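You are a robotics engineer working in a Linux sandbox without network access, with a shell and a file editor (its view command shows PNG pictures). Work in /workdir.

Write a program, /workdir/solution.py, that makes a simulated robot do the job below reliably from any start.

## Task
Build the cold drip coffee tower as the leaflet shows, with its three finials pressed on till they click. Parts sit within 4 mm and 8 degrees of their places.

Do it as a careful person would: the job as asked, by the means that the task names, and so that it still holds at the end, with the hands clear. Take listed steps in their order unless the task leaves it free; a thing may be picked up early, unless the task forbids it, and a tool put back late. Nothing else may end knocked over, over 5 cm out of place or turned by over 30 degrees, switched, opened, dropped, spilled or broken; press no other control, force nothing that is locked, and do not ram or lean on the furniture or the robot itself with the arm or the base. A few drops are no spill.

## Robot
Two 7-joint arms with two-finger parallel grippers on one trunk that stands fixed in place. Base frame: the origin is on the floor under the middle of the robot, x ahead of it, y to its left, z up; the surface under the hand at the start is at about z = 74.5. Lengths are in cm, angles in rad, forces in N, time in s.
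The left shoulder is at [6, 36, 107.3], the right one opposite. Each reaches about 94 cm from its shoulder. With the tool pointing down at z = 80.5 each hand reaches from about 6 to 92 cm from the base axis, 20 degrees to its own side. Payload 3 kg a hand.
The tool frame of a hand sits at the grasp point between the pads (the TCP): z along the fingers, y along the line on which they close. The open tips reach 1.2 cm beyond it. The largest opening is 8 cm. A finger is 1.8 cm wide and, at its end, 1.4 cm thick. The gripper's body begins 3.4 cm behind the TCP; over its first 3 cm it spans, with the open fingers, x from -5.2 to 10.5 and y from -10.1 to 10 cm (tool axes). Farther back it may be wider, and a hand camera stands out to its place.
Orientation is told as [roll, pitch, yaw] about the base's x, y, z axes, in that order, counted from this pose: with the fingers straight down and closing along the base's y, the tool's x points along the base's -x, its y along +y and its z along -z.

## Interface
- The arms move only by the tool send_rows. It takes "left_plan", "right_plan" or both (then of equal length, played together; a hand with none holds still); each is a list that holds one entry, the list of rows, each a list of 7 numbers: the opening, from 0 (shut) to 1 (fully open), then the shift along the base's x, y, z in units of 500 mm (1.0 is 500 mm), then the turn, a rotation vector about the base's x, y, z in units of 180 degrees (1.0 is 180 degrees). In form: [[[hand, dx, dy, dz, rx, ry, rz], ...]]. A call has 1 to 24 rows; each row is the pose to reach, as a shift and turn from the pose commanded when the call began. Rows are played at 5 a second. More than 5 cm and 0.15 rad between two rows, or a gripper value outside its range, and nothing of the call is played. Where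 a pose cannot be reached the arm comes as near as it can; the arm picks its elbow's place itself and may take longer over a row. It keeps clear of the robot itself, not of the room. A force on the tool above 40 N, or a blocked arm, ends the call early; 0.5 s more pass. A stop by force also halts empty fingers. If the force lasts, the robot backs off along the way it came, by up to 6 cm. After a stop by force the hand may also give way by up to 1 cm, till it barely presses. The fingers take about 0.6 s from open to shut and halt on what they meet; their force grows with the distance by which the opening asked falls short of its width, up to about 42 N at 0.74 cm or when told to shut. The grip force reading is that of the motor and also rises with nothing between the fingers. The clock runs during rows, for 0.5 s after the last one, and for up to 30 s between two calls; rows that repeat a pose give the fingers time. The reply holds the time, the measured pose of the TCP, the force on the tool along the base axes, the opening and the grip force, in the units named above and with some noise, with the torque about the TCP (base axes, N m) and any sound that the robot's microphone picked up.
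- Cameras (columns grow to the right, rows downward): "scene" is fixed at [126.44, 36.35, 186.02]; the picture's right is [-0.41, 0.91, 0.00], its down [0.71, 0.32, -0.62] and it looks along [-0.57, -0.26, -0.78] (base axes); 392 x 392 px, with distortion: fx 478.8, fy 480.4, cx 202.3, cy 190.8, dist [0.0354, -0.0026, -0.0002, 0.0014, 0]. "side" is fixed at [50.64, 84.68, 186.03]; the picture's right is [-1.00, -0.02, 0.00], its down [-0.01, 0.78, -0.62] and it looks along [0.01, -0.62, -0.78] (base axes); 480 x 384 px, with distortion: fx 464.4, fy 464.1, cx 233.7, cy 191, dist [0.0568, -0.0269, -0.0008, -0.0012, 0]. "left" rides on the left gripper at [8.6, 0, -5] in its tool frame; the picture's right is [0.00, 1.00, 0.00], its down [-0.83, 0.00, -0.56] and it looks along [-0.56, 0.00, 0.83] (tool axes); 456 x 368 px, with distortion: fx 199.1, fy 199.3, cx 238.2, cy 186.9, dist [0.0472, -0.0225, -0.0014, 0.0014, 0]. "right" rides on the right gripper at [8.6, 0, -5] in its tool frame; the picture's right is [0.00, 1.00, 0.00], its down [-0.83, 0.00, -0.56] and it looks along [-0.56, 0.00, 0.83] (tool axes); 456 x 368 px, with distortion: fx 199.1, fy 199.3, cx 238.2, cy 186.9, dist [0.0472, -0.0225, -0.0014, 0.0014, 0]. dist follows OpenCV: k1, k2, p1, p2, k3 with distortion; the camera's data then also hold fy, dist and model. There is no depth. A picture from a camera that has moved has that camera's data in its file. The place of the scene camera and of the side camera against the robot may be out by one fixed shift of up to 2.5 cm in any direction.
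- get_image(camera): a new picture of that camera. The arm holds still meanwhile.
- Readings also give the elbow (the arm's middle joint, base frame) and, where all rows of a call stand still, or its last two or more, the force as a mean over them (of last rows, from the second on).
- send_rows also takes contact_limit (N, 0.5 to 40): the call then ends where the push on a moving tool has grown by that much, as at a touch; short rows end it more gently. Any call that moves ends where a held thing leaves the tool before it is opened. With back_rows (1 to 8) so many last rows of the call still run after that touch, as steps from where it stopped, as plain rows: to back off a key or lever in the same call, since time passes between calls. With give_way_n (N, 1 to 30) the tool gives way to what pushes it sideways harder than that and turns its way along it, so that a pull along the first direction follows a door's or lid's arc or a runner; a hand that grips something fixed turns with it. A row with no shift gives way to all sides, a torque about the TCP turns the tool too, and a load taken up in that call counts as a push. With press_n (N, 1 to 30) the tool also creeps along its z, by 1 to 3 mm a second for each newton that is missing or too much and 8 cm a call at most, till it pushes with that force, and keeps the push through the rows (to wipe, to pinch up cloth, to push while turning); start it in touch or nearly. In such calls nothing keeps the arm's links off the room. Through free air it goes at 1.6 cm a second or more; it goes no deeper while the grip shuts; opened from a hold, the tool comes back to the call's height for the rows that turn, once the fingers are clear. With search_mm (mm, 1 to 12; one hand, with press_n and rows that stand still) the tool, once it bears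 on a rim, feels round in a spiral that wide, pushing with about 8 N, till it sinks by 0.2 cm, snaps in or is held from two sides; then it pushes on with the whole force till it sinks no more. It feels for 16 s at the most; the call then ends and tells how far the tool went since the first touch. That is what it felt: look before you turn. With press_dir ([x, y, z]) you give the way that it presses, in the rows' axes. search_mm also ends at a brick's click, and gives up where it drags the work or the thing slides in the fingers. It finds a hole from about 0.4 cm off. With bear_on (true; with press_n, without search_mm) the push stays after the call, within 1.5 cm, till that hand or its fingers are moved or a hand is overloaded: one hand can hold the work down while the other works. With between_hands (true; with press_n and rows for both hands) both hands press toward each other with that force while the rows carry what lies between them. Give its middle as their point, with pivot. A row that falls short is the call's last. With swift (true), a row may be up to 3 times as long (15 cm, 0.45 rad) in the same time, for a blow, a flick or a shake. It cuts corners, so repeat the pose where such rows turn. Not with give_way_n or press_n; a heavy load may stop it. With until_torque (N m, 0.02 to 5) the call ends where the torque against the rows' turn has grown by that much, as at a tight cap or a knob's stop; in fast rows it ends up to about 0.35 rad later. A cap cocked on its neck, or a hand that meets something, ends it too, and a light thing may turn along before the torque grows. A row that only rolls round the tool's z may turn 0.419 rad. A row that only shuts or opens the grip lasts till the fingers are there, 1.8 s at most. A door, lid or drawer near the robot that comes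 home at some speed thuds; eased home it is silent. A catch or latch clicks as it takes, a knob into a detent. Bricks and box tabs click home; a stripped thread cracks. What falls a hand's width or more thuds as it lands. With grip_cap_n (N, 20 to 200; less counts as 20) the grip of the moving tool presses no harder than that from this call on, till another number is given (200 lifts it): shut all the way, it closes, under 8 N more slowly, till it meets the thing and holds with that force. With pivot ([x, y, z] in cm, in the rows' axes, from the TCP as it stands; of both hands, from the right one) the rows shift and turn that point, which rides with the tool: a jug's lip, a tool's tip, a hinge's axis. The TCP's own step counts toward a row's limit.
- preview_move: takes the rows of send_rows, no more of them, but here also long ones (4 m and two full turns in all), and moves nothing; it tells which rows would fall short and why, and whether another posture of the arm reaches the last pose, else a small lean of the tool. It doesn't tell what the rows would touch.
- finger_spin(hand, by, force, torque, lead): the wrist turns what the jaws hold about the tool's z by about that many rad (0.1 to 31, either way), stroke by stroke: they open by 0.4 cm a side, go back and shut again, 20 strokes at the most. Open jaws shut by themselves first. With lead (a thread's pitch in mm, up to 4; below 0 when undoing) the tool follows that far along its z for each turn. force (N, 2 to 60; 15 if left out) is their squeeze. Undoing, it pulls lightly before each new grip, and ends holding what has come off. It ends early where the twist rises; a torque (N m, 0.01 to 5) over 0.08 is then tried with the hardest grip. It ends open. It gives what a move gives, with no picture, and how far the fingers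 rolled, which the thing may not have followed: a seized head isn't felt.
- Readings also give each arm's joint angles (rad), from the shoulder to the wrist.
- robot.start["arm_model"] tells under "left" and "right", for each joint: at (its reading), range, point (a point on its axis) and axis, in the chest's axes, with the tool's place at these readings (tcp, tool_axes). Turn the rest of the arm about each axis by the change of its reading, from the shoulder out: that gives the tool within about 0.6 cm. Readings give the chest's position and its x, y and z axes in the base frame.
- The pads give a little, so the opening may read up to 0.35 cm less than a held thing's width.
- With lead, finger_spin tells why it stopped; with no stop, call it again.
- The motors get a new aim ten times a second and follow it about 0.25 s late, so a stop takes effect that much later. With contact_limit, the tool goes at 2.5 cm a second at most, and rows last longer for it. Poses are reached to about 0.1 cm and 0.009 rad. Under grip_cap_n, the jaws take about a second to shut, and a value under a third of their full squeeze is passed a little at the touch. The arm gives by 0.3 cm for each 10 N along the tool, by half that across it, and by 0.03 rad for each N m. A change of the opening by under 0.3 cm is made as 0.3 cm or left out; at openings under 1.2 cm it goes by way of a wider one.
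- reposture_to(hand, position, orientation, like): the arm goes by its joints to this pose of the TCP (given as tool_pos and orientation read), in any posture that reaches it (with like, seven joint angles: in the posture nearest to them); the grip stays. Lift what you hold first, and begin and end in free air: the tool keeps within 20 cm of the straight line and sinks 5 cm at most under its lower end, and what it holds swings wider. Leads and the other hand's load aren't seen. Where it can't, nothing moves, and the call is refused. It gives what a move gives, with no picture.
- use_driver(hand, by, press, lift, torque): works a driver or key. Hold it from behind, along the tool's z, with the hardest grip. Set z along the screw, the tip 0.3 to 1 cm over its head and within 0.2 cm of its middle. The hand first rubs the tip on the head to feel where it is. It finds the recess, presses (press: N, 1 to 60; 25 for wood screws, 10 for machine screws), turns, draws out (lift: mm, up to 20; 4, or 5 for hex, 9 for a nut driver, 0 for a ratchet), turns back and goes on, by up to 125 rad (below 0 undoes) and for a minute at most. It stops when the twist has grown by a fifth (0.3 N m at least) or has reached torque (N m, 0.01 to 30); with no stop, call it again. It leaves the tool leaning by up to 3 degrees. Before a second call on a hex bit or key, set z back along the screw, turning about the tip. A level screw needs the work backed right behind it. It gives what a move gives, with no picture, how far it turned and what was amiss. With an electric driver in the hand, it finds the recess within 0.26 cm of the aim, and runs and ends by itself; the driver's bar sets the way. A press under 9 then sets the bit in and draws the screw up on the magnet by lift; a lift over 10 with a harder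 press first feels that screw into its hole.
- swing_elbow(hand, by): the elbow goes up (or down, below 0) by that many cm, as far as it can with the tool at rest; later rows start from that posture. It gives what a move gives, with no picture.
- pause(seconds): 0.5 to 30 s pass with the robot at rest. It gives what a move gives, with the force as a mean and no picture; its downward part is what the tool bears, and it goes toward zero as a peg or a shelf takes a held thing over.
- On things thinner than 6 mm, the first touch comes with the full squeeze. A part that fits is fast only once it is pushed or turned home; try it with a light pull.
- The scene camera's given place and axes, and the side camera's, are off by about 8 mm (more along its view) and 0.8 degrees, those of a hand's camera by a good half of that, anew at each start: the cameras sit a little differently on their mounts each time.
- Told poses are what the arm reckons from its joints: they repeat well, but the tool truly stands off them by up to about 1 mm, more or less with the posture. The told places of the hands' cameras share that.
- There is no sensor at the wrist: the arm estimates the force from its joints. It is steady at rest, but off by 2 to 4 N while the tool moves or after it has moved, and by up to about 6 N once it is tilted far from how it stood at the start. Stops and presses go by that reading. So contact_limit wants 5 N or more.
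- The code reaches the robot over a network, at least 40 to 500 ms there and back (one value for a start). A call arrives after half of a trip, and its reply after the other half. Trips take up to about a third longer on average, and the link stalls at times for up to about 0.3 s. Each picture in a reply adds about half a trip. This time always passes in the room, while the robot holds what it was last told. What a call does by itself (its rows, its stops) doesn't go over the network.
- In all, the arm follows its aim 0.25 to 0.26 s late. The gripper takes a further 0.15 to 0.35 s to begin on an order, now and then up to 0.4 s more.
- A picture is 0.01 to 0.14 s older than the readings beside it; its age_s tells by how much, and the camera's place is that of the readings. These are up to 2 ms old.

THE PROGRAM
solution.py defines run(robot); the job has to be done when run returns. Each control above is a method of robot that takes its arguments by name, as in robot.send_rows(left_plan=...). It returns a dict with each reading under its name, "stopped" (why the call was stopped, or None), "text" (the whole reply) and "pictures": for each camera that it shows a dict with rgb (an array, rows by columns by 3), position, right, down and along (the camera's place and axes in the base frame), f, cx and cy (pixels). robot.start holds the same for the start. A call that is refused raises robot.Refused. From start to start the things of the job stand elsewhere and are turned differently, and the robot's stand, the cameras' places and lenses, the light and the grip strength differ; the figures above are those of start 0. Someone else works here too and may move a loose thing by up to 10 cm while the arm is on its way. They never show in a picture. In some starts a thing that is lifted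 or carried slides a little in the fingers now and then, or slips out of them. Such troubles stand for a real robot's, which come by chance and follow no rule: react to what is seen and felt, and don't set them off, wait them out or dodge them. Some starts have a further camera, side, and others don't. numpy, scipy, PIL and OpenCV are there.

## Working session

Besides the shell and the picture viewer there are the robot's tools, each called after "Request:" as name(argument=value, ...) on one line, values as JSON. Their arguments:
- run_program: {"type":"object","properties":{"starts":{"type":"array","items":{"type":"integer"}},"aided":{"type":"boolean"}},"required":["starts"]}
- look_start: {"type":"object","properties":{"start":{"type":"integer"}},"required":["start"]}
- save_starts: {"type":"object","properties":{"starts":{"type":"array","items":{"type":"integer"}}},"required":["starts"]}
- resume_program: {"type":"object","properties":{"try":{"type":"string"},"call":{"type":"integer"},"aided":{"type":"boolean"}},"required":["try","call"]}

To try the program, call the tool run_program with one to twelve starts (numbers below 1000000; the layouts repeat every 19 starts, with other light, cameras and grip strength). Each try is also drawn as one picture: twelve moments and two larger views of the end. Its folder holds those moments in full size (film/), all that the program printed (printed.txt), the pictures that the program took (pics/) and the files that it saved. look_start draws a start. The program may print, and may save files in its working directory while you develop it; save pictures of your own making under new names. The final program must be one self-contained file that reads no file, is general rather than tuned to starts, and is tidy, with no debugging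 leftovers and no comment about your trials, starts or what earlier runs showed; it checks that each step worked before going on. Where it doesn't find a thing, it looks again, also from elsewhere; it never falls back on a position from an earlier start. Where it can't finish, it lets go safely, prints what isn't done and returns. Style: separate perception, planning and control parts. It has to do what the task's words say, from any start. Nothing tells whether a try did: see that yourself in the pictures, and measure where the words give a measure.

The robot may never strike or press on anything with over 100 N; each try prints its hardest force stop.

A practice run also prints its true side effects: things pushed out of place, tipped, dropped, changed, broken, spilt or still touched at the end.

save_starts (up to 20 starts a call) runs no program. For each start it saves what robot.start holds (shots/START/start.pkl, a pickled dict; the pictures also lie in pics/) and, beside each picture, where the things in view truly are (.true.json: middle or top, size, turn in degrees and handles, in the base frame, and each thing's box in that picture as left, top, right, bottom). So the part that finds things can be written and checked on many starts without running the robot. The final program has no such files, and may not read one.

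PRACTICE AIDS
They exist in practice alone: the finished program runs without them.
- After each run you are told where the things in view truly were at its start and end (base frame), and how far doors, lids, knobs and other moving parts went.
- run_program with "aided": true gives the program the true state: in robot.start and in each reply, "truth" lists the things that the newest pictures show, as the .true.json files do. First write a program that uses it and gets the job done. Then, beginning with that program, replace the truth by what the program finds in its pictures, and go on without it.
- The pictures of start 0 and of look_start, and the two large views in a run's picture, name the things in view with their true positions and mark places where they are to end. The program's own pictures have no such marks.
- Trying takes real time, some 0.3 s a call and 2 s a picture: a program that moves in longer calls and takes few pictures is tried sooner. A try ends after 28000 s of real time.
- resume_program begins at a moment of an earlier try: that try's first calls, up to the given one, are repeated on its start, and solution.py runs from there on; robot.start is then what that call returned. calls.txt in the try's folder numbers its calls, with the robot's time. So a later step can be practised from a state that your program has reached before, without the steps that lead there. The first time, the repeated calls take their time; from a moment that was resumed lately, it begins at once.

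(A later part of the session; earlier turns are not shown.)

Request:
run_program(starts=[100,101,102,103,104,105,106,107,108,109,110,111])

```text
start 100: the program ran to its end; ended at 1232 s after 760 calls; force stops 0; side effects: none; picture: runs/031_start100/film.png
truly, at the start (base frame, cm): drip tower base middle [50.7, 9.9, 76.3], turned 75.0 degrees; drip carafe middle [48.9, 30.9, 79.3], turned -90.0 degrees; short tower post middle [63.0, 37.0, 81.8], turned -92.0 degrees; long tower post middle [64.1, -8.8, 82.4], turned -93.0 degrees; short tower post middle [63.0, 32.5, 81.8], turned -90.0 degrees; long tower post middle [63.8, -13.3, 82.4], turned -93.0 degrees; short tower post middle [63.0, 28.0, 81.8], turned -90.0 degrees; long tower post middle [63.6, -17.8, 82.4], turned -93.0 degrees; tower deck middle [46.5, 44.2, 77.1], turned -90.0 degrees; tower deck middle [46.7, -24.1, 77.1], turned -93.0 degrees; grounds glass middle [77.2, 43.9, 77.3], turned 34.0 degrees; filter stone middle [67.5, 54.2, 78.6], turned 61.0 degrees; water flask middle [59.0, -34.7, 80.4], turned -167.0 degrees; flask lid middle [55.5, -10.9, 77.0], turned -93.0 degrees; finial middle [42.8, -7.7, 76.5], turned 127.0 degrees; finial middle [57.0, -3.6, 75.5], turned 164.0 degrees
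truly, at the end (base frame, cm): drip tower base middle [50.7, 9.9, 76.3], turned 75.0 degrees; drip carafe middle [50.8, 9.9, 80.5], turned -115.0 degrees; short tower post middle [44.7, 11.5, 83.0], turned -80.0 degrees; long tower post middle [52.3, 3.9, 94.9], turned -97.0 degrees; short tower post middle [55.1, 14.3, 83.0], turned -109.0 degrees; long tower post middle [44.7, 11.5, 94.9], turned -99.0 degrees; short tower post middle [52.3, 3.9, 83.0], turned -87.0 degrees; long tower post middle [55.0, 14.3, 94.9], turned -94.0 degrees; tower deck middle [50.7, 10.0, 100.6], turned -164.0 degrees; tower deck middle [50.7, 9.9, 87.6], turned 75.0 degrees; grounds glass middle [50.8, 9.9, 89.8], turned -64.0 degrees; filter stone middle [50.7, 9.9, 92.0], turned 63.0 degrees; water flask middle [50.7, 10.0, 102.9], turned -163.0 degrees; flask lid middle [50.7, 10.1, 109.5], turned -92.0 degrees; finial middle [44.7, 11.5, 102.1], turned 126.0 degrees; finial middle [55.1, 14.3, 102.1], turned -34.0 degrees
The tower is built.

start 101: the program ran to its end; ended at 1390 s after 889 calls; force stops 0; side effects: none; picture: runs/031_start101/film.png
truly, at the start (base frame, cm): drip tower base middle [56.6, 11.7, 76.3], turned 27.0 degrees; drip carafe middle [57.7, 30.4, 79.3], turned 34.0 degrees; short tower post middle [65.8, 36.8, 81.8], turned -92.0 degrees; long tower post middle [68.0, -8.0, 82.4], turned -90.0 degrees; short tower post middle [65.7, 32.3, 81.8], turned -92.0 degrees; long tower post middle [68.0, -12.5, 82.4], turned -90.0 degrees; short tower post middle [65.5, 27.8, 81.8], turned -92.0 degrees; long tower post middle [68.0, -17.0, 82.4], turned -90.0 degrees; tower deck middle [49.6, 44.6, 77.1], turned -92.0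 degrees; tower deck middle [51.5, -24.2, 77.1], turned -90.0 degrees; grounds glass middle [69.7, 59.9, 77.3], turned -17.0 degrees; filter stone middle [48.3, 30.3, 79.1], turned 159.0 degrees; water flask middle [81.6, -20.3, 77.5], turned 99.0 degrees; flask lid middle [59.5, -10.5, 77.0], turned -90.0 degrees; finial middle [52.0, -8.0, 76.5], turned -90.0 degrees; finial middle [52.9, -12.5, 76.5], turned -114.0 degrees
truly, at the end (base frame, cm): drip tower base middle [56.6, 11.7, 76.3], turned 27.0 degrees; drip carafe middle [56.6, 11.7, 80.5], turned 39.0 degrees; short tower post middle [53.8, 17.2, 83.0], turned 165.0 degrees; long tower post middle [53.2, 6.4, 94.9], turned -96.0 degrees; short tower post middle [62.8, 11.3, 83.0], turned -48.0 degrees; long tower post middle [62.9, 11.3, 94.9], turned -95.0 degrees; short tower post middle [53.3, 6.4, 83.0], turned -137.0 degrees; long tower post middle [53.8, 17.2, 94.9], turned -40.0 degrees; tower deck middle [56.7, 11.6, 100.6], turned -93.0 degrees; tower deck middle [56.6, 11.6, 87.6], turned -92.0 degrees; grounds glass middle [56.7, 11.6, 89.8], turned 46.0 degrees; filter stone middle [56.7, 11.6, 92.0], turned 144.0 degrees; water flask middle [56.7, 11.5, 102.9], turned 148.0 degrees; flask lid middle [56.8, 11.5, 109.5], turned -90.0 degrees; finial middle [53.8, 17.2, 102.1], turned -90.0 degrees; finial middle [62.9, 11.3, 102.1], turned -114.0 degrees
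Trying again: the carafe slipped out of the left hand
Trying again: the short post slipped out of the left hand
Trying again: the filter stone has shifted
Trying again: the flask slipped out of the right hand
Trying again: the right arm finds no way to the flask
Trying again: the lid slipped out of the right hand
The tower is built.

start 102: the program ran to its end; ended at 1084 s after 714 calls; force stops 0; side effects: none; picture: runs/031_start102/film.png
truly, at the start (base frame, cm): drip tower base middle [46.5, 10.6, 76.3], turned -98.0 degrees; drip carafe middle [42.3, 27.4, 79.3], turned 42.0 degrees; short tower post middle [56.5, 35.7, 81.8], turned -99.0 degrees; long tower post middle [58.0, -8.0, 82.4], turned -90.0 degrees; short tower post middle [55.8, 31.3, 81.8], turned -99.0 degrees; long tower post middle [58.0, -12.5, 82.4], turned -90.0 degrees; short tower post middle [55.0, 26.9, 81.8], turned -99.0 degrees; long tower post middle [58.0, -17.0, 82.4], turned -90.0 degrees; tower deck middle [41.4, 45.5, 77.1], turned -99.0 degrees; tower deck middle [41.5, -24.2, 77.1], turned -90.0 degrees; grounds glass middle [56.8, 59.2, 77.3], turned -12.0 degrees; filter stone middle [35.2, 32.7, 79.1], turned -99.0 degrees; water flask middle [63.0, -32.2, 80.4], turned 72.0 degrees; flask lid middle [50.3, -7.4, 77.0], turned -116.0 degrees; finial middle [43.5, -10.1, 76.5], turned 145.0 degrees; finial middle [36.1, -13.6, 76.5], turned 130.0 degrees
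truly, at the end (base frame, cm): drip tower base middle [46.5, 10.6, 76.3], turned -98.0 degrees; drip carafe middle [46.5, 10.6, 80.5], turned 28.0 degrees; short tower post middle [52.7, 9.8, 83.0], turned -63.0 degrees; long tower post middle [52.7, 9.8, 94.9], turned -94.0 degrees; short tower post middle [44.2, 16.3, 83.0], turned -95.0 degrees; long tower post middle [42.7, 5.8, 94.9], turned -94.0 degrees; short tower post middle [42.7, 5.7, 83.0], turned -128.0 degrees; long tower post middle [44.2, 16.3, 94.9], turned -40.0 degrees; tower deck middle [46.6, 10.6, 100.6], turned -98.0 degrees; tower deck middle [46.5, 10.6, 87.6], turned -97.0 degrees; grounds glass middle [46.6, 10.6, 89.8], turned -22.0 degrees; filter stone middle [46.6, 10.5, 92.0], turned -97.0 degrees; water flask middle [46.5, 10.6, 102.9], turned 74.0 degrees; flask lid middle [46.5, 10.7, 109.5], turned -117.0 degrees; finial middle [52.7, 9.8, 102.1], turned 145.0 degrees; finial middle [44.2, 16.3, 102.1], turned 131.0 degrees
The tower is built.

start 103: the program ran to its end; ended at 1166 s after 773 calls; force stops 0; side effects: none; picture: runs/031_start103/film.png
truly, at the start (base frame, cm): drip tower base middle [37.6, 3.0, 76.3], turned -87.0 degrees; drip carafe middle [41.5, 24.0, 79.3], turned -87.0 degrees; short tower post middle [52.6, 31.2, 81.8], turned -87.0 degrees; long tower post middle [51.6, -13.1, 82.4], turned -91.0 degrees; short tower post middle [52.8, 26.7, 81.8], turned -87.0 degrees; long tower post middle [51.5, -17.6, 82.4], turned -91.0 degrees; short tower post middle [53.1, 22.2, 81.8], turned -87.0 degrees; long tower post middle [51.4, -22.1, 82.4], turned -91.0 degrees; tower deck middle [35.7, 37.4, 77.1], turned -87.0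 degrees; tower deck middle [34.7, -28.9, 77.1], turned -91.0 degrees; grounds glass middle [58.6, 38.1, 77.7], turned -5.0 degrees; filter stone middle [32.5, 23.5, 79.1], turned -87.0 degrees; water flask middle [54.8, -28.2, 80.4], turned 72.0 degrees; flask lid middle [44.8, -15.8, 77.0], turned -91.0 degrees; finial middle [28.1, -18.1, 76.5], turned -111.0 degrees; finial middle [29.2, -10.8, 76.5], turned 21.0 degrees
truly, at the end (base frame, cm): drip tower base middle [37.6, 3.0, 76.3], turned -87.0 degrees; drip carafe middle [37.6, 3.0, 80.5], turned -104.0 degrees; short tower post middle [34.2, 8.2, 83.0], turned -87.0 degrees; long tower post middle [34.8, -2.5, 94.9], turned -93.0 degrees; short tower post middle [34.7, -2.5, 83.0], turned -87.0 degrees; long tower post middle [43.8, 3.2, 94.9], turned -95.0 degrees; short tower post middle [43.8, 3.2, 83.0], turned -61.0 degrees; long tower post middle [34.2, 8.2, 94.9], turned -79.0 degrees; tower deck middle [37.6, 2.9, 87.6], turned -87.0 degrees; tower deck middle [37.6, 3.0, 100.6], turned 153.0 degrees; grounds glass middle [37.5, 2.9, 89.8], turned -89.0 degrees; filter stone middle [37.5, 3.0, 92.0], turned -90.0 degrees; water flask middle [37.7, 3.0, 102.9], turned 70.0 degrees; flask lid middle [37.6, 3.0, 109.5], turned -91.0 degrees; finial middle [34.2, 8.2, 102.1], turned -110.0 degrees; finial middle [34.8, -2.5, 102.1], turned 26.0 degrees
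Trying again: the finial is not where it was
The tower is built.

start 104: the program ran to its end; ended at 1276 s after 795 calls; force stops 0; side effects: none; picture: runs/031_start104/film.png
truly, at the start (base frame, cm): drip tower base middle [39.2, 0.9, 76.3], turned 63.0 degrees; drip carafe middle [43.2, 20.8, 79.3], turned -93.0 degrees; short tower post middle [55.1, 26.6, 81.8], turned -96.0 degrees; long tower post middle [54.9, -17.1, 82.4], turned -94.0 degrees; short tower post middle [54.8, 22.1, 81.8], turned -93.0 degrees; long tower post middle [54.6, -21.6, 82.4], turned -94.0 degrees; short tower post middle [54.6, 17.6, 81.8], turned -93.0 degrees; long tower post middle [54.3, -26.0, 82.4], turned -94.0 degrees; tower deck middle [39.1, 34.8, 77.1], turned -93.0 degrees; tower deck middle [37.3, -32.1, 77.1], turned -94.0 degrees; grounds glass middle [60.9, 28.1, 77.3], turned 21.0 degrees; filter stone middle [27.9, 21.6, 78.6], turned 172.0 degrees; water flask middle [47.8, -25.4, 78.8], turned 14.0 degrees; flask lid middle [45.9, -17.9, 77.0], turned -95.0 degrees; finial middle [27.3, -19.0, 75.5], turned -158.0 degrees; finial middle [39.5, -17.3, 76.5], turned -127.0 degrees
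truly, at the end (base frame, cm): drip tower base middle [39.2, 0.9, 76.3], turned 63.0 degrees; drip carafe middle [39.2, 0.9, 80.5], turned -94.0 degrees; short tower post middle [39.5, -5.3, 83.0], turned -127.0 degrees; long tower post middle [39.6, -5.3, 94.9], turned -86.0 degrees; short tower post middle [33.7, 3.8, 83.0], turned -55.0 degrees; long tower post middle [33.7, 3.8, 95.0], turned -91.0 degrees; short tower post middle [44.4, 4.2, 83.0], turned -157.0 degrees; long tower post middle [44.4, 4.2, 94.9], turned -93.0 degrees; tower deck middle [39.3, 0.9, 100.6], turned -58.0 degrees; tower deck middle [39.2, 0.9, 87.6], turned -57.0 degrees; grounds glass middle [39.2, 1.0, 89.8], turned 49.0 degrees; filter stone middle [39.1, 1.0, 92.0], turned -178.0 degrees; water flask middle [39.3, 0.9, 102.9], turned 31.0 degrees; flask lid middle [39.3, 1.0, 109.5], turned -95.0 degrees; finial middle [44.4, 4.2, 102.1], turned -158.0 degrees; finial middle [39.6, -5.3, 102.1], turned -95.0 degrees
Trying again: the right arm finds no way to the filter stone
Trying again: the right arm finds no way to the filter stone
Trying again: the right arm finds no way to the flask
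The tower is built.

start 105: the program ran to its end; ended at 1124 s after 745 calls; force stops 0; side effects: none; picture: runs/031_start105/film.png
truly, at the start (base frame, cm): drip tower base middle [45.7, -1.3, 76.3], turned -104.0 degrees; drip carafe middle [49.8, 16.6, 79.3], turned 157.0 degrees; short tower post middle [58.7, 27.2, 81.8], turned -93.0 degrees; long tower post middle [58.0, -18.0, 82.4], turned -90.0 degrees; short tower post middle [58.4, 22.7, 81.8], turned -93.0 degrees; long tower post middle [58.0, -22.5, 82.4], turned -90.0 degrees; short tower post middle [58.2, 18.2, 81.8], turned -93.0 degrees; long tower post middle [58.0, -27.0, 82.4], turned -90.0 degrees; tower deck middle [42.6, 35.3, 77.1], turned -93.0 degrees; tower deck middle [41.5, -34.2, 77.1], turned -90.0 degrees; grounds glass middle [59.7, 32.8, 79.9], turned -87.0 degrees; filter stone middle [37.7, 18.4, 79.1], turned 167.0 degrees; water flask middle [72.1, -41.7, 77.5], turned 73.0 degrees; flask lid middle [49.5, -20.5, 77.0], turned -90.0 degrees; finial middle [47.5, -13.0, 75.5], turned 19.0 degrees; finial middle [39.3, -20.6, 76.5], turned -90.0 degrees
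truly, at the end (base frame, cm): drip tower base middle [45.7, -1.3, 76.3], turned -104.0 degrees; drip carafe middle [45.7, -1.3, 80.5], turned 133.0 degrees; short tower post middle [41.3, -5.8, 83.0], turned -140.0 degrees; long tower post middle [41.3, -5.7, 94.9], turned -81.0 degrees; short tower post middle [51.7, -2.8, 83.0], turned -70.0 degrees; long tower post middle [51.8, -2.8, 94.9], turned -114.0 degrees; short tower post middle [43.9, 4.7, 83.0], turned -92.0 degrees; long tower post middle [43.9, 4.8, 94.9], turned -49.0 degrees; tower deck middle [45.7, -1.2, 100.6], turned -104.0 degrees; tower deck middle [45.7, -1.3, 87.6], turned 16.0 degrees; grounds glass middle [45.7, -1.3, 89.8], turned -116.0 degrees; filter stone middle [45.8, -1.3, 92.0], turned 166.0 degrees; water flask middle [45.7, -1.2, 102.9], turned 50.0 degrees; flask lid middle [45.8, -1.1, 109.5], turned -89.0 degrees; finial middle [51.8, -2.8, 102.1], turned 40.0 degrees; finial middle [41.3, -5.7, 102.1], turned -90.0 degrees
The tower is built.

start 106: the program ran to its end; ended at 1294 s after 822 calls; force stops 0; side effects: none; picture: runs/031_start106/film.png
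truly, at the start (base frame, cm): drip tower base middle [54.4, 5.7, 76.3], turned -26.0 degrees; drip carafe middle [59.6, 24.3, 79.3], turned -136.0 degrees; short tower post middle [65.9, 32.5, 81.8], turned -89.0 degrees; long tower post middle [69.7, -13.1, 82.4], turned -91.0 degrees; short tower post middle [66.0, 28.0, 81.8], turned -89.0 degrees; long tower post middle [69.6, -17.6, 82.4], turned -91.0 degrees; short tower post middle [66.1, 23.5, 81.8], turned -89.0 degrees; long tower post middle [69.5, -22.1, 82.4], turned -91.0 degrees; tower deck middle [49.2, 39.3, 77.1], turned -89.0 degrees; tower deck middle [52.8, -29.0, 77.1], turned -91.0 degrees; grounds glass middle [68.2, 47.4, 79.9], turned -125.0 degrees; filter stone middle [46.7, 27.1, 79.1], turned 89.0 degrees; water flask middle [71.4, -40.7, 80.4], turned 97.0 degrees; flask lid middle [61.1, -15.5, 77.0], turned -91.0 degrees; finial middle [39.3, -15.5, 75.5], turned 94.0 degrees; finial middle [54.4, -15.2, 76.5], turned -157.0 degrees
truly, at the end (base frame, cm): drip tower base middle [54.4, 5.8, 76.3], turned -26.0 degrees; drip carafe middle [54.5, 5.7, 80.5], turned -151.0 degrees; short tower post middle [48.2, 5.3, 83.0], turned -63.0 degrees; long tower post middle [57.9, 0.6, 94.9], turned -91.0 degrees; short tower post middle [57.1, 11.4, 83.0], turned -88.0 degrees; long tower post middle [48.3, 5.4, 94.9], turned -19.0 degrees; short tower post middle [57.9, 0.6, 83.0], turned -83.0 degrees; long tower post middle [57.1, 11.4, 94.9], turned -78.0 degrees; tower deck middle [54.5, 5.8, 100.6], turned -146.0 degrees; tower deck middle [54.4, 5.7, 87.6], turned 94.0 degrees; grounds glass middle [54.4, 5.8, 89.8], turned -126.0 degrees; filter stone middle [54.5, 5.7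, 92.0], turned 94.0 degrees; water flask middle [54.5, 5.8, 102.9], turned 96.0 degrees; flask lid middle [54.5, 5.8, 109.5], turned -93.0 degrees; finial middle [57.9, 0.6, 102.1], turned 141.0 degrees; finial middle [57.2, 11.4, 102.1], turned -158.0 degrees
Trying again: the long post slipped out of the right hand
Trying again: the tower is not where it was
The tower is built.

start 107: the program ran to its end; ended at 1190 s after 725 calls; force stops 0; side effects: none; picture: runs/031_start107/film.png
truly, at the start (base frame, cm): drip tower base middle [42.3, -4.4, 76.3], turned -179.0 degrees; drip carafe middle [50.7, 16.3, 79.3], turned 58.0 degrees; short tower post middle [57.2, 22.3, 81.8], turned -91.0 degrees; long tower post middle [57.8, -22.3, 82.4], turned -85.0 degrees; short tower post middle [57.1, 17.8, 81.8], turned -91.0 degrees; long tower post middle [58.2, -26.8, 82.4], turned -85.0 degrees; short tower post middle [57.0, 13.3, 81.8], turned -91.0 degrees; long tower post middle [58.6, -31.2, 82.4], turned -85.0 degrees; tower deck middle [40.8, 29.8, 77.1], turned -91.0 degrees; tower deck middle [42.9, -40.0, 77.1], turned -85.0 degrees; grounds glass middle [60.4, 36.7, 79.9], turned -47.0 degrees; filter stone middle [40.4, 16.8, 79.1], turned 32.0 degrees; water flask middle [60.2, -49.3, 80.4], turned -103.0 degrees; flask lid middle [49.6, -25.6, 77.0], turned -85.0 degrees; finial middle [30.7, -23.5, 75.5], turned 101.0 degrees; finial middle [39.8, -28.5, 76.5], turned -85.0 degrees
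truly, at the end (base frame, cm): drip tower base middle [42.3, -4.4, 76.3], turned -179.0 degrees; drip carafe middle [42.3, -4.5, 80.5], turned -103.0 degrees; short tower post middle [42.4, -10.7, 83.0], turned -123.0 degrees; long tower post middle [36.9, -1.3, 94.9], turned -91.0 degrees; short tower post middle [36.9, -1.4, 83.0], turned -51.0 degrees; long tower post middle [42.4, -10.6, 94.9], turned -80.0 degrees; short tower post middle [47.6, -1.3, 83.0], turned -149.0 degrees; long tower post middle [47.7, -1.3, 94.9], turned -87.0 degrees; tower deck middle [42.3, -4.4, 100.6], turned 61.0 degrees; tower deck middle [42.3, -4.5, 87.6], turned -59.0 degrees; grounds glass middle [42.3, -4.4, 89.8], turned -43.0 degrees; filter stone middle [42.3, -4.4, 92.0], turned 30.0 degrees; water flask middle [42.2, -4.4, 102.9], turned -92.0 degrees; flask lid middle [42.2, -4.4, 109.5], turned -83.0 degrees; finial middle [42.4, -10.6, 102.1], turned 11.0 degrees; finial middle [36.9, -1.3, 102.1], turned -70.0 degrees
The tower is built.

start 108: the program ran to its end; ended at 1254 s after 719 calls; force stops 0; side effects: none; picture: runs/031_start108/film.png
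truly, at the start (base frame, cm): drip tower base middle [60.7, 8.8, 76.3], turned -103.0 degrees; drip carafe middle [67.1, 24.8, 79.3], turned -110.0 degrees; short tower post middle [75.4, 36.8, 81.8], turned -81.0 degrees; long tower post middle [73.0, -8.0, 82.4], turned -90.0 degrees; short tower post middle [76.1, 32.4, 81.8], turned -81.0 degrees; long tower post middle [73.0, -12.5, 82.4], turned -90.0 degrees; short tower post middle [76.9, 28.0, 81.8], turned -81.0 degrees; long tower post middle [73.0, -17.0, 82.4], turned -90.0 degrees; tower deck middle [58.0, 41.3, 77.1], turned -81.0 degrees; tower deck middle [56.5, -24.2, 77.1], turned -90.0 degrees; grounds glass middle [85.3, 46.4, 77.3], turned -80.0 degrees; filter stone middle [56.2, 27.1, 79.1], turned -81.0 degrees; water flask middle [75.3, -34.3, 80.4], turned -114.0 degrees; flask lid middle [64.5, -10.5, 77.0], turned -90.0 degrees; finial middle [57.0, -8.0, 76.5], turned -90.0 degrees; finial middle [54.5, -12.5, 76.5], turned -90.0 degrees
truly, at the end (base frame, cm): drip tower base middle [60.7, 8.8, 76.3], turned -103.0 degrees; drip carafe middle [60.7, 8.8, 80.5], turned -137.0 degrees; short tower post middle [66.7, 7.4, 83.0], turned -57.0 degrees; long tower post middle [56.5, 4.3, 94.9], turned -83.0 degrees; short tower post middle [56.5, 4.2, 83.0], turned -131.0 degrees; long tower post middle [66.8, 7.4, 94.9], turned -98.0 degrees; short tower post middle [58.9, 14.7, 83.0], turned -93.0 degrees; long tower post middle [58.9, 14.7, 94.9], turned -49.0 degrees; tower deck middle [60.7, 8.8, 87.6], turned -103.0 degrees; tower deck middle [60.8, 8.8, 100.6], turned -103.0 degrees; grounds glass middle [60.7, 8.8, 89.8], turned 54.0 degrees; filter stone middle [60.8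, 8.8, 92.0], turned -80.0 degrees; water flask middle [60.9, 8.8, 102.9], turned -114.0 degrees; flask lid middle [60.9, 8.8, 109.5], turned -87.0 degrees; finial middle [56.5, 4.3, 102.1], turned -90.0 degrees; finial middle [58.9, 14.7, 102.1], turned -90.0 degrees
The tower is built.

start 109: the program ran to its end; ended at 1071 s after 668 calls; force stops 0; side effects: none; picture: runs/031_start109/film.png
truly, at the start (base frame, cm): drip tower base middle [43.7, 2.7, 76.3], turned 178.0 degrees; drip carafe middle [49.5, 26.8, 79.3], turned -95.0 degrees; short tower post middle [61.6, 32.2, 81.8], turned -95.0 degrees; long tower post middle [58.0, -13.0, 82.4], turned -90.0 degrees; short tower post middle [61.1, 27.7, 81.8], turned -95.0 degrees; long tower post middle [58.0, -17.5, 82.4], turned -90.0 degrees; short tower post middle [60.7, 23.2, 81.8], turned -95.0 degrees; long tower post middle [58.0, -22.0, 82.4], turned -90.0 degrees; tower deck middle [45.8, 40.9, 77.1], turned -95.0 degrees; tower deck middle [41.5, -29.2, 77.1], turned -90.0 degrees; grounds glass middle [61.1, 43.3, 80.1], turned -95.0 degrees; filter stone middle [40.8, 24.3, 79.1], turned 76.0 degrees; water flask middle [71.1, -28.4, 77.5], turned 107.0 degrees; flask lid middle [49.5, -15.5, 77.0], turned -90.0 degrees; finial middle [53.5, -9.4, 75.5], turned 44.0 degrees; finial middle [42.4, -18.0, 76.5], turned 110.0 degrees
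truly, at the end (base frame, cm): drip tower base middle [43.7, 2.7, 76.3], turned 178.0 degrees; drip carafe middle [43.8, 2.8, 80.5], turned -94.0 degrees; short tower post middle [43.5, -3.5, 83.0], turned -134.0 degrees; long tower post middle [58.0, -13.0, 82.4], turned -90.0 degrees; short tower post middle [49.1, 5.7, 83.1], turned -137.0 degrees; long tower post middle [58.0, -17.5, 82.4], turned -90.0 degrees; short tower post middle [38.4, 6.0, 83.1], turned -95.0 degrees; long tower post middle [58.0, -22.0, 82.4], turned -90.0 degrees; tower deck middle [45.8, 40.9, 77.1], turned -95.0 degrees; tower deck middle [43.7, 2.7, 87.6], turned 178.0 degrees; grounds glass middle [43.7, 2.8, 89.8], turned -96.0 degrees; filter stone middle [43.8, 2.8, 92.0], turned 73.0 degrees; water flask middle [71.1, -28.4, 77.5], turned 107.0 degrees; flask lid middle [49.5, -15.5, 77.0], turned -90.0 degrees; finial middle [66.1, -45.9, 75.5], turned 28.0 degrees; finial middle [42.4, -18.0, 76.5], turned 110.0 degrees
Trying again: the filter stone slipped out of the left hand
Giving up: no filter stone is to be found
Not done: filter stone, long post, deck, finial, flask, lid.

start 110: the program ran to its end; ended at 1350 s after 788 calls; force stops 0; side effects: none; picture: runs/031_start110/film.png
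truly, at the start (base frame, cm): drip tower base middle [52.6, 9.2, 76.3], turned -103.0 degrees; drip carafe middle [56.4, 29.7, 79.3], turned 67.0 degrees; short tower post middle [65.2, 35.0, 81.8], turned -95.0 degrees; long tower post middle [63.0, -8.0, 82.4], turned -90.0 degrees; short tower post middle [64.8, 30.5, 81.8], turned -95.0 degrees; long tower post middle [63.0, -12.5, 82.4], turned -90.0 degrees; short tower post middle [64.4, 26.0, 81.8], turned -95.0 degrees; long tower post middle [63.0, -17.0, 82.4], turned -90.0 degrees; tower deck middle [49.4, 43.5, 77.1], turned -95.0 degrees; tower deck middle [46.5, -24.2, 77.1], turned -90.0 degrees; grounds glass middle [60.9, 55.3, 77.7], turned 154.0 degrees; filter stone middle [40.0, 29.9, 79.1], turned 146.0 degrees; water flask middle [63.3, -35.4, 80.4], turned 16.0 degrees; flask lid middle [54.5, -10.5, 77.0], turned -90.0 degrees; finial middle [58.5, -3.1, 75.5], turned -10.0 degrees; finial middle [44.4, -14.1, 76.5], turned -93.0 degrees
truly, at the end (base frame, cm): drip tower base middle [52.6, 9.2, 76.3], turned -103.0 degrees; drip carafe middle [52.6, 9.3, 80.5], turned 49.0 degrees; short tower post middle [58.6, 7.8, 83.0], turned -60.0 degrees; long tower post middle [50.8, 15.1, 94.9], turned -99.0 degrees; short tower post middle [48.4, 4.7, 83.0], turned -136.0 degrees; long tower post middle [48.4, 4.7, 94.9], turned -92.0 degrees; short tower post middle [50.8, 15.1, 83.0], turned -101.0 degrees; long tower post middle [58.6, 7.9, 94.9], turned -71.0 degrees; tower deck middle [52.6, 9.2, 100.6], turned -103.0 degrees; tower deck middle [52.6, 9.2, 87.6], turned 137.0 degrees; grounds glass middle [52.6, 9.2, 89.8], turned 38.0 degrees; filter stone middle [52.7, 9.2,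 92.0], turned 146.0 degrees; water flask middle [52.6, 9.2, 102.9], turned 14.0 degrees; flask lid middle [52.6, 9.2, 109.5], turned -85.0 degrees; finial middle [58.6, 7.9, 102.1], turned 21.0 degrees; finial middle [50.8, 15.1, 102.1], turned -93.0 degrees
Trying again: the long post slipped out of the left hand
The tower is built.

start 111: the program ran to its end; ended at 1154 s after 724 calls; force stops 0; side effects: none; picture: runs/031_start111/film.png
truly, at the start (base frame, cm): drip tower base middle [57.2, 10.9, 76.3], turned -155.0 degrees; drip carafe middle [63.0, 30.7, 79.3], turned -135.0 degrees; short tower post middle [70.4, 37.7, 81.8], turned -88.0 degrees; long tower post middle [72.7, -8.5, 82.4], turned -91.0 degrees; short tower post middle [70.6, 33.2, 81.8], turned -88.0 degrees; long tower post middle [72.6, -13.0, 82.4], turned -91.0 degrees; short tower post middle [70.7, 28.7, 81.8], turned -88.0 degrees; long tower post middle [72.6, -17.5, 82.4], turned -91.0 degrees; tower deck middle [53.7, 44.3, 77.1], turned -88.0 degrees; tower deck middle [55.9, -24.4, 77.1], turned -91.0 degrees; grounds glass middle [77.1, 47.1, 77.8], turned -18.0 degrees; filter stone middle [46.9, 28.8, 79.1], turned 117.0 degrees; water flask middle [69.5, -34.5, 80.4], turned -115.0 degrees; flask lid middle [65.6, -11.0, 77.0], turned -173.0 degrees; finial middle [56.7, -8.2, 76.5], turned -91.0 degrees; finial middle [55.0, -12.3, 76.5], turned 84.0 degrees
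truly, at the end (base frame, cm): drip tower base middle [57.2, 10.9, 76.3], turned -155.0 degrees; drip carafe middle [57.3, 11.0, 80.5], turned -170.0 degrees; short tower post middle [51.0, 11.4, 83.0], turned -67.0 degrees; long tower post middle [59.8, 5.4, 94.9], turned -86.0 degrees; short tower post middle [60.7, 16.1, 83.0], turned -113.0 degrees; long tower post middle [51.0, 11.4, 94.9], turned -94.0 degrees; short tower post middle [59.8, 5.3, 83.0], turned -91.0 degrees; long tower post middle [60.8, 16.1, 94.9], turned -111.0 degrees; tower deck middle [57.2, 11.0, 100.6], turned -155.0 degrees; tower deck middle [57.3, 10.9, 87.6], turned 85.0 degrees; grounds glass middle [57.3, 11.0, 89.8], turned 30.0 degrees; filter stone middle [57.3, 11.0, 92.0], turned 114.0 degrees; water flask middle [57.1, 11.0, 102.9], turned -114.0 degrees; flask lid middle [57.1, 11.0, 109.5], turned -174.0 degrees; finial middle [59.8, 5.4, 102.1], turned -100.0 degrees; finial middle [51.0, 11.4, 102.1], turned 84.0 degrees
Trying again: the long post slipped out of the right hand
The tower is built.
```

```bash
cd /workdir && ls && md5sum solution.py && ls runs | tail -20 && cat runs/031_start109/printed.txt && wc -l src/*.py
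```

```text
__pycache__
ba.py
cache
cam.py
dev.py
devtail.py
droptail.py
e40.py
e41.py
e42.py
e43.py
e44.py
e45.py
e46.py
e47.py
e48.py
e49.py
e50.py
e51.py
e52.py
e53.py
e54.py
e55.py
e56.py
e57.py
e58.py
e59.py
e60.py
e61.py
e62.py
e63.py
e64.py
ed.py
explib.py
fusstail.py
geo.py
lay.py
lg.sh
main.py
mk.py
mounts.pkl
o1.txt
o2.txt
ph.py
pics
prof.py
rp.py
runs
sheet.py
shots
show.py
solution.py
src
src_013
src_014
src_024
src_027b
src_029
src_old
start0
t1.py
t10.py
t11.py
t12.py
t13.py
t14.py
t15.py
t16.py
t17.py
t18.py
t19.py
t2.py
t20.py
t21.py
t22.py
t23.py
t24.py
t25.py
t26.py
t27.py
t28.py
t29.py
t3.py
t30.py
t31.py
t32.py
t33.py
t34.py
t35.py
t36.py
t37.py
t38.py
t39.py
t4.py
t40.py
t41.py
t42.py
t43.py
t44.py
t45.py
t46.py
t47.py
t48.py
t49.py
t5.py
t50.py
t51.py
t52.py
t53.py
t54.py
t55.py
t56.py
t57.py
t58.py
t6.py
t60.py
t61.py
t62.py
t63.py
t64.py
t65.py
t66.py
t7.py
t8.py
t9.py
u1.py
u2.py
u3.py
u4.py
u5.py
u6.py
unused.py
up.py
v
xp.py
xp2.py
xtail.py
703079f3e3758a7e8154a3d863da56e2  solution.py
029_start49
029_start55
030_start63
030_start64
030_start65
030_start66
030_start67
030_start68
031_start100
031_start101
031_start102
031_start103
031_start104
031_start105
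031_start106
031_start107
031_start108
031_start109
031_start110
031_start111
Trying again: the filter stone slipped out of the left hand
Giving up: no filter stone is to be found
Not done: filter stone, long post, deck, finial, flask, lid.
   100 src/a_head.py
   325 src/b_kit.py
   157 src/c_cam.py
   155 src/d_fit.py
   119 src/e_col.py
   463 src/f_find.py
   178 src/g_track.py
    96 src/h_kin.py
   165 src/i_clear.py
   269 src/j_plan.py
   127 src/k_arm.py
   619 src/l_build.py
  2773 total
```

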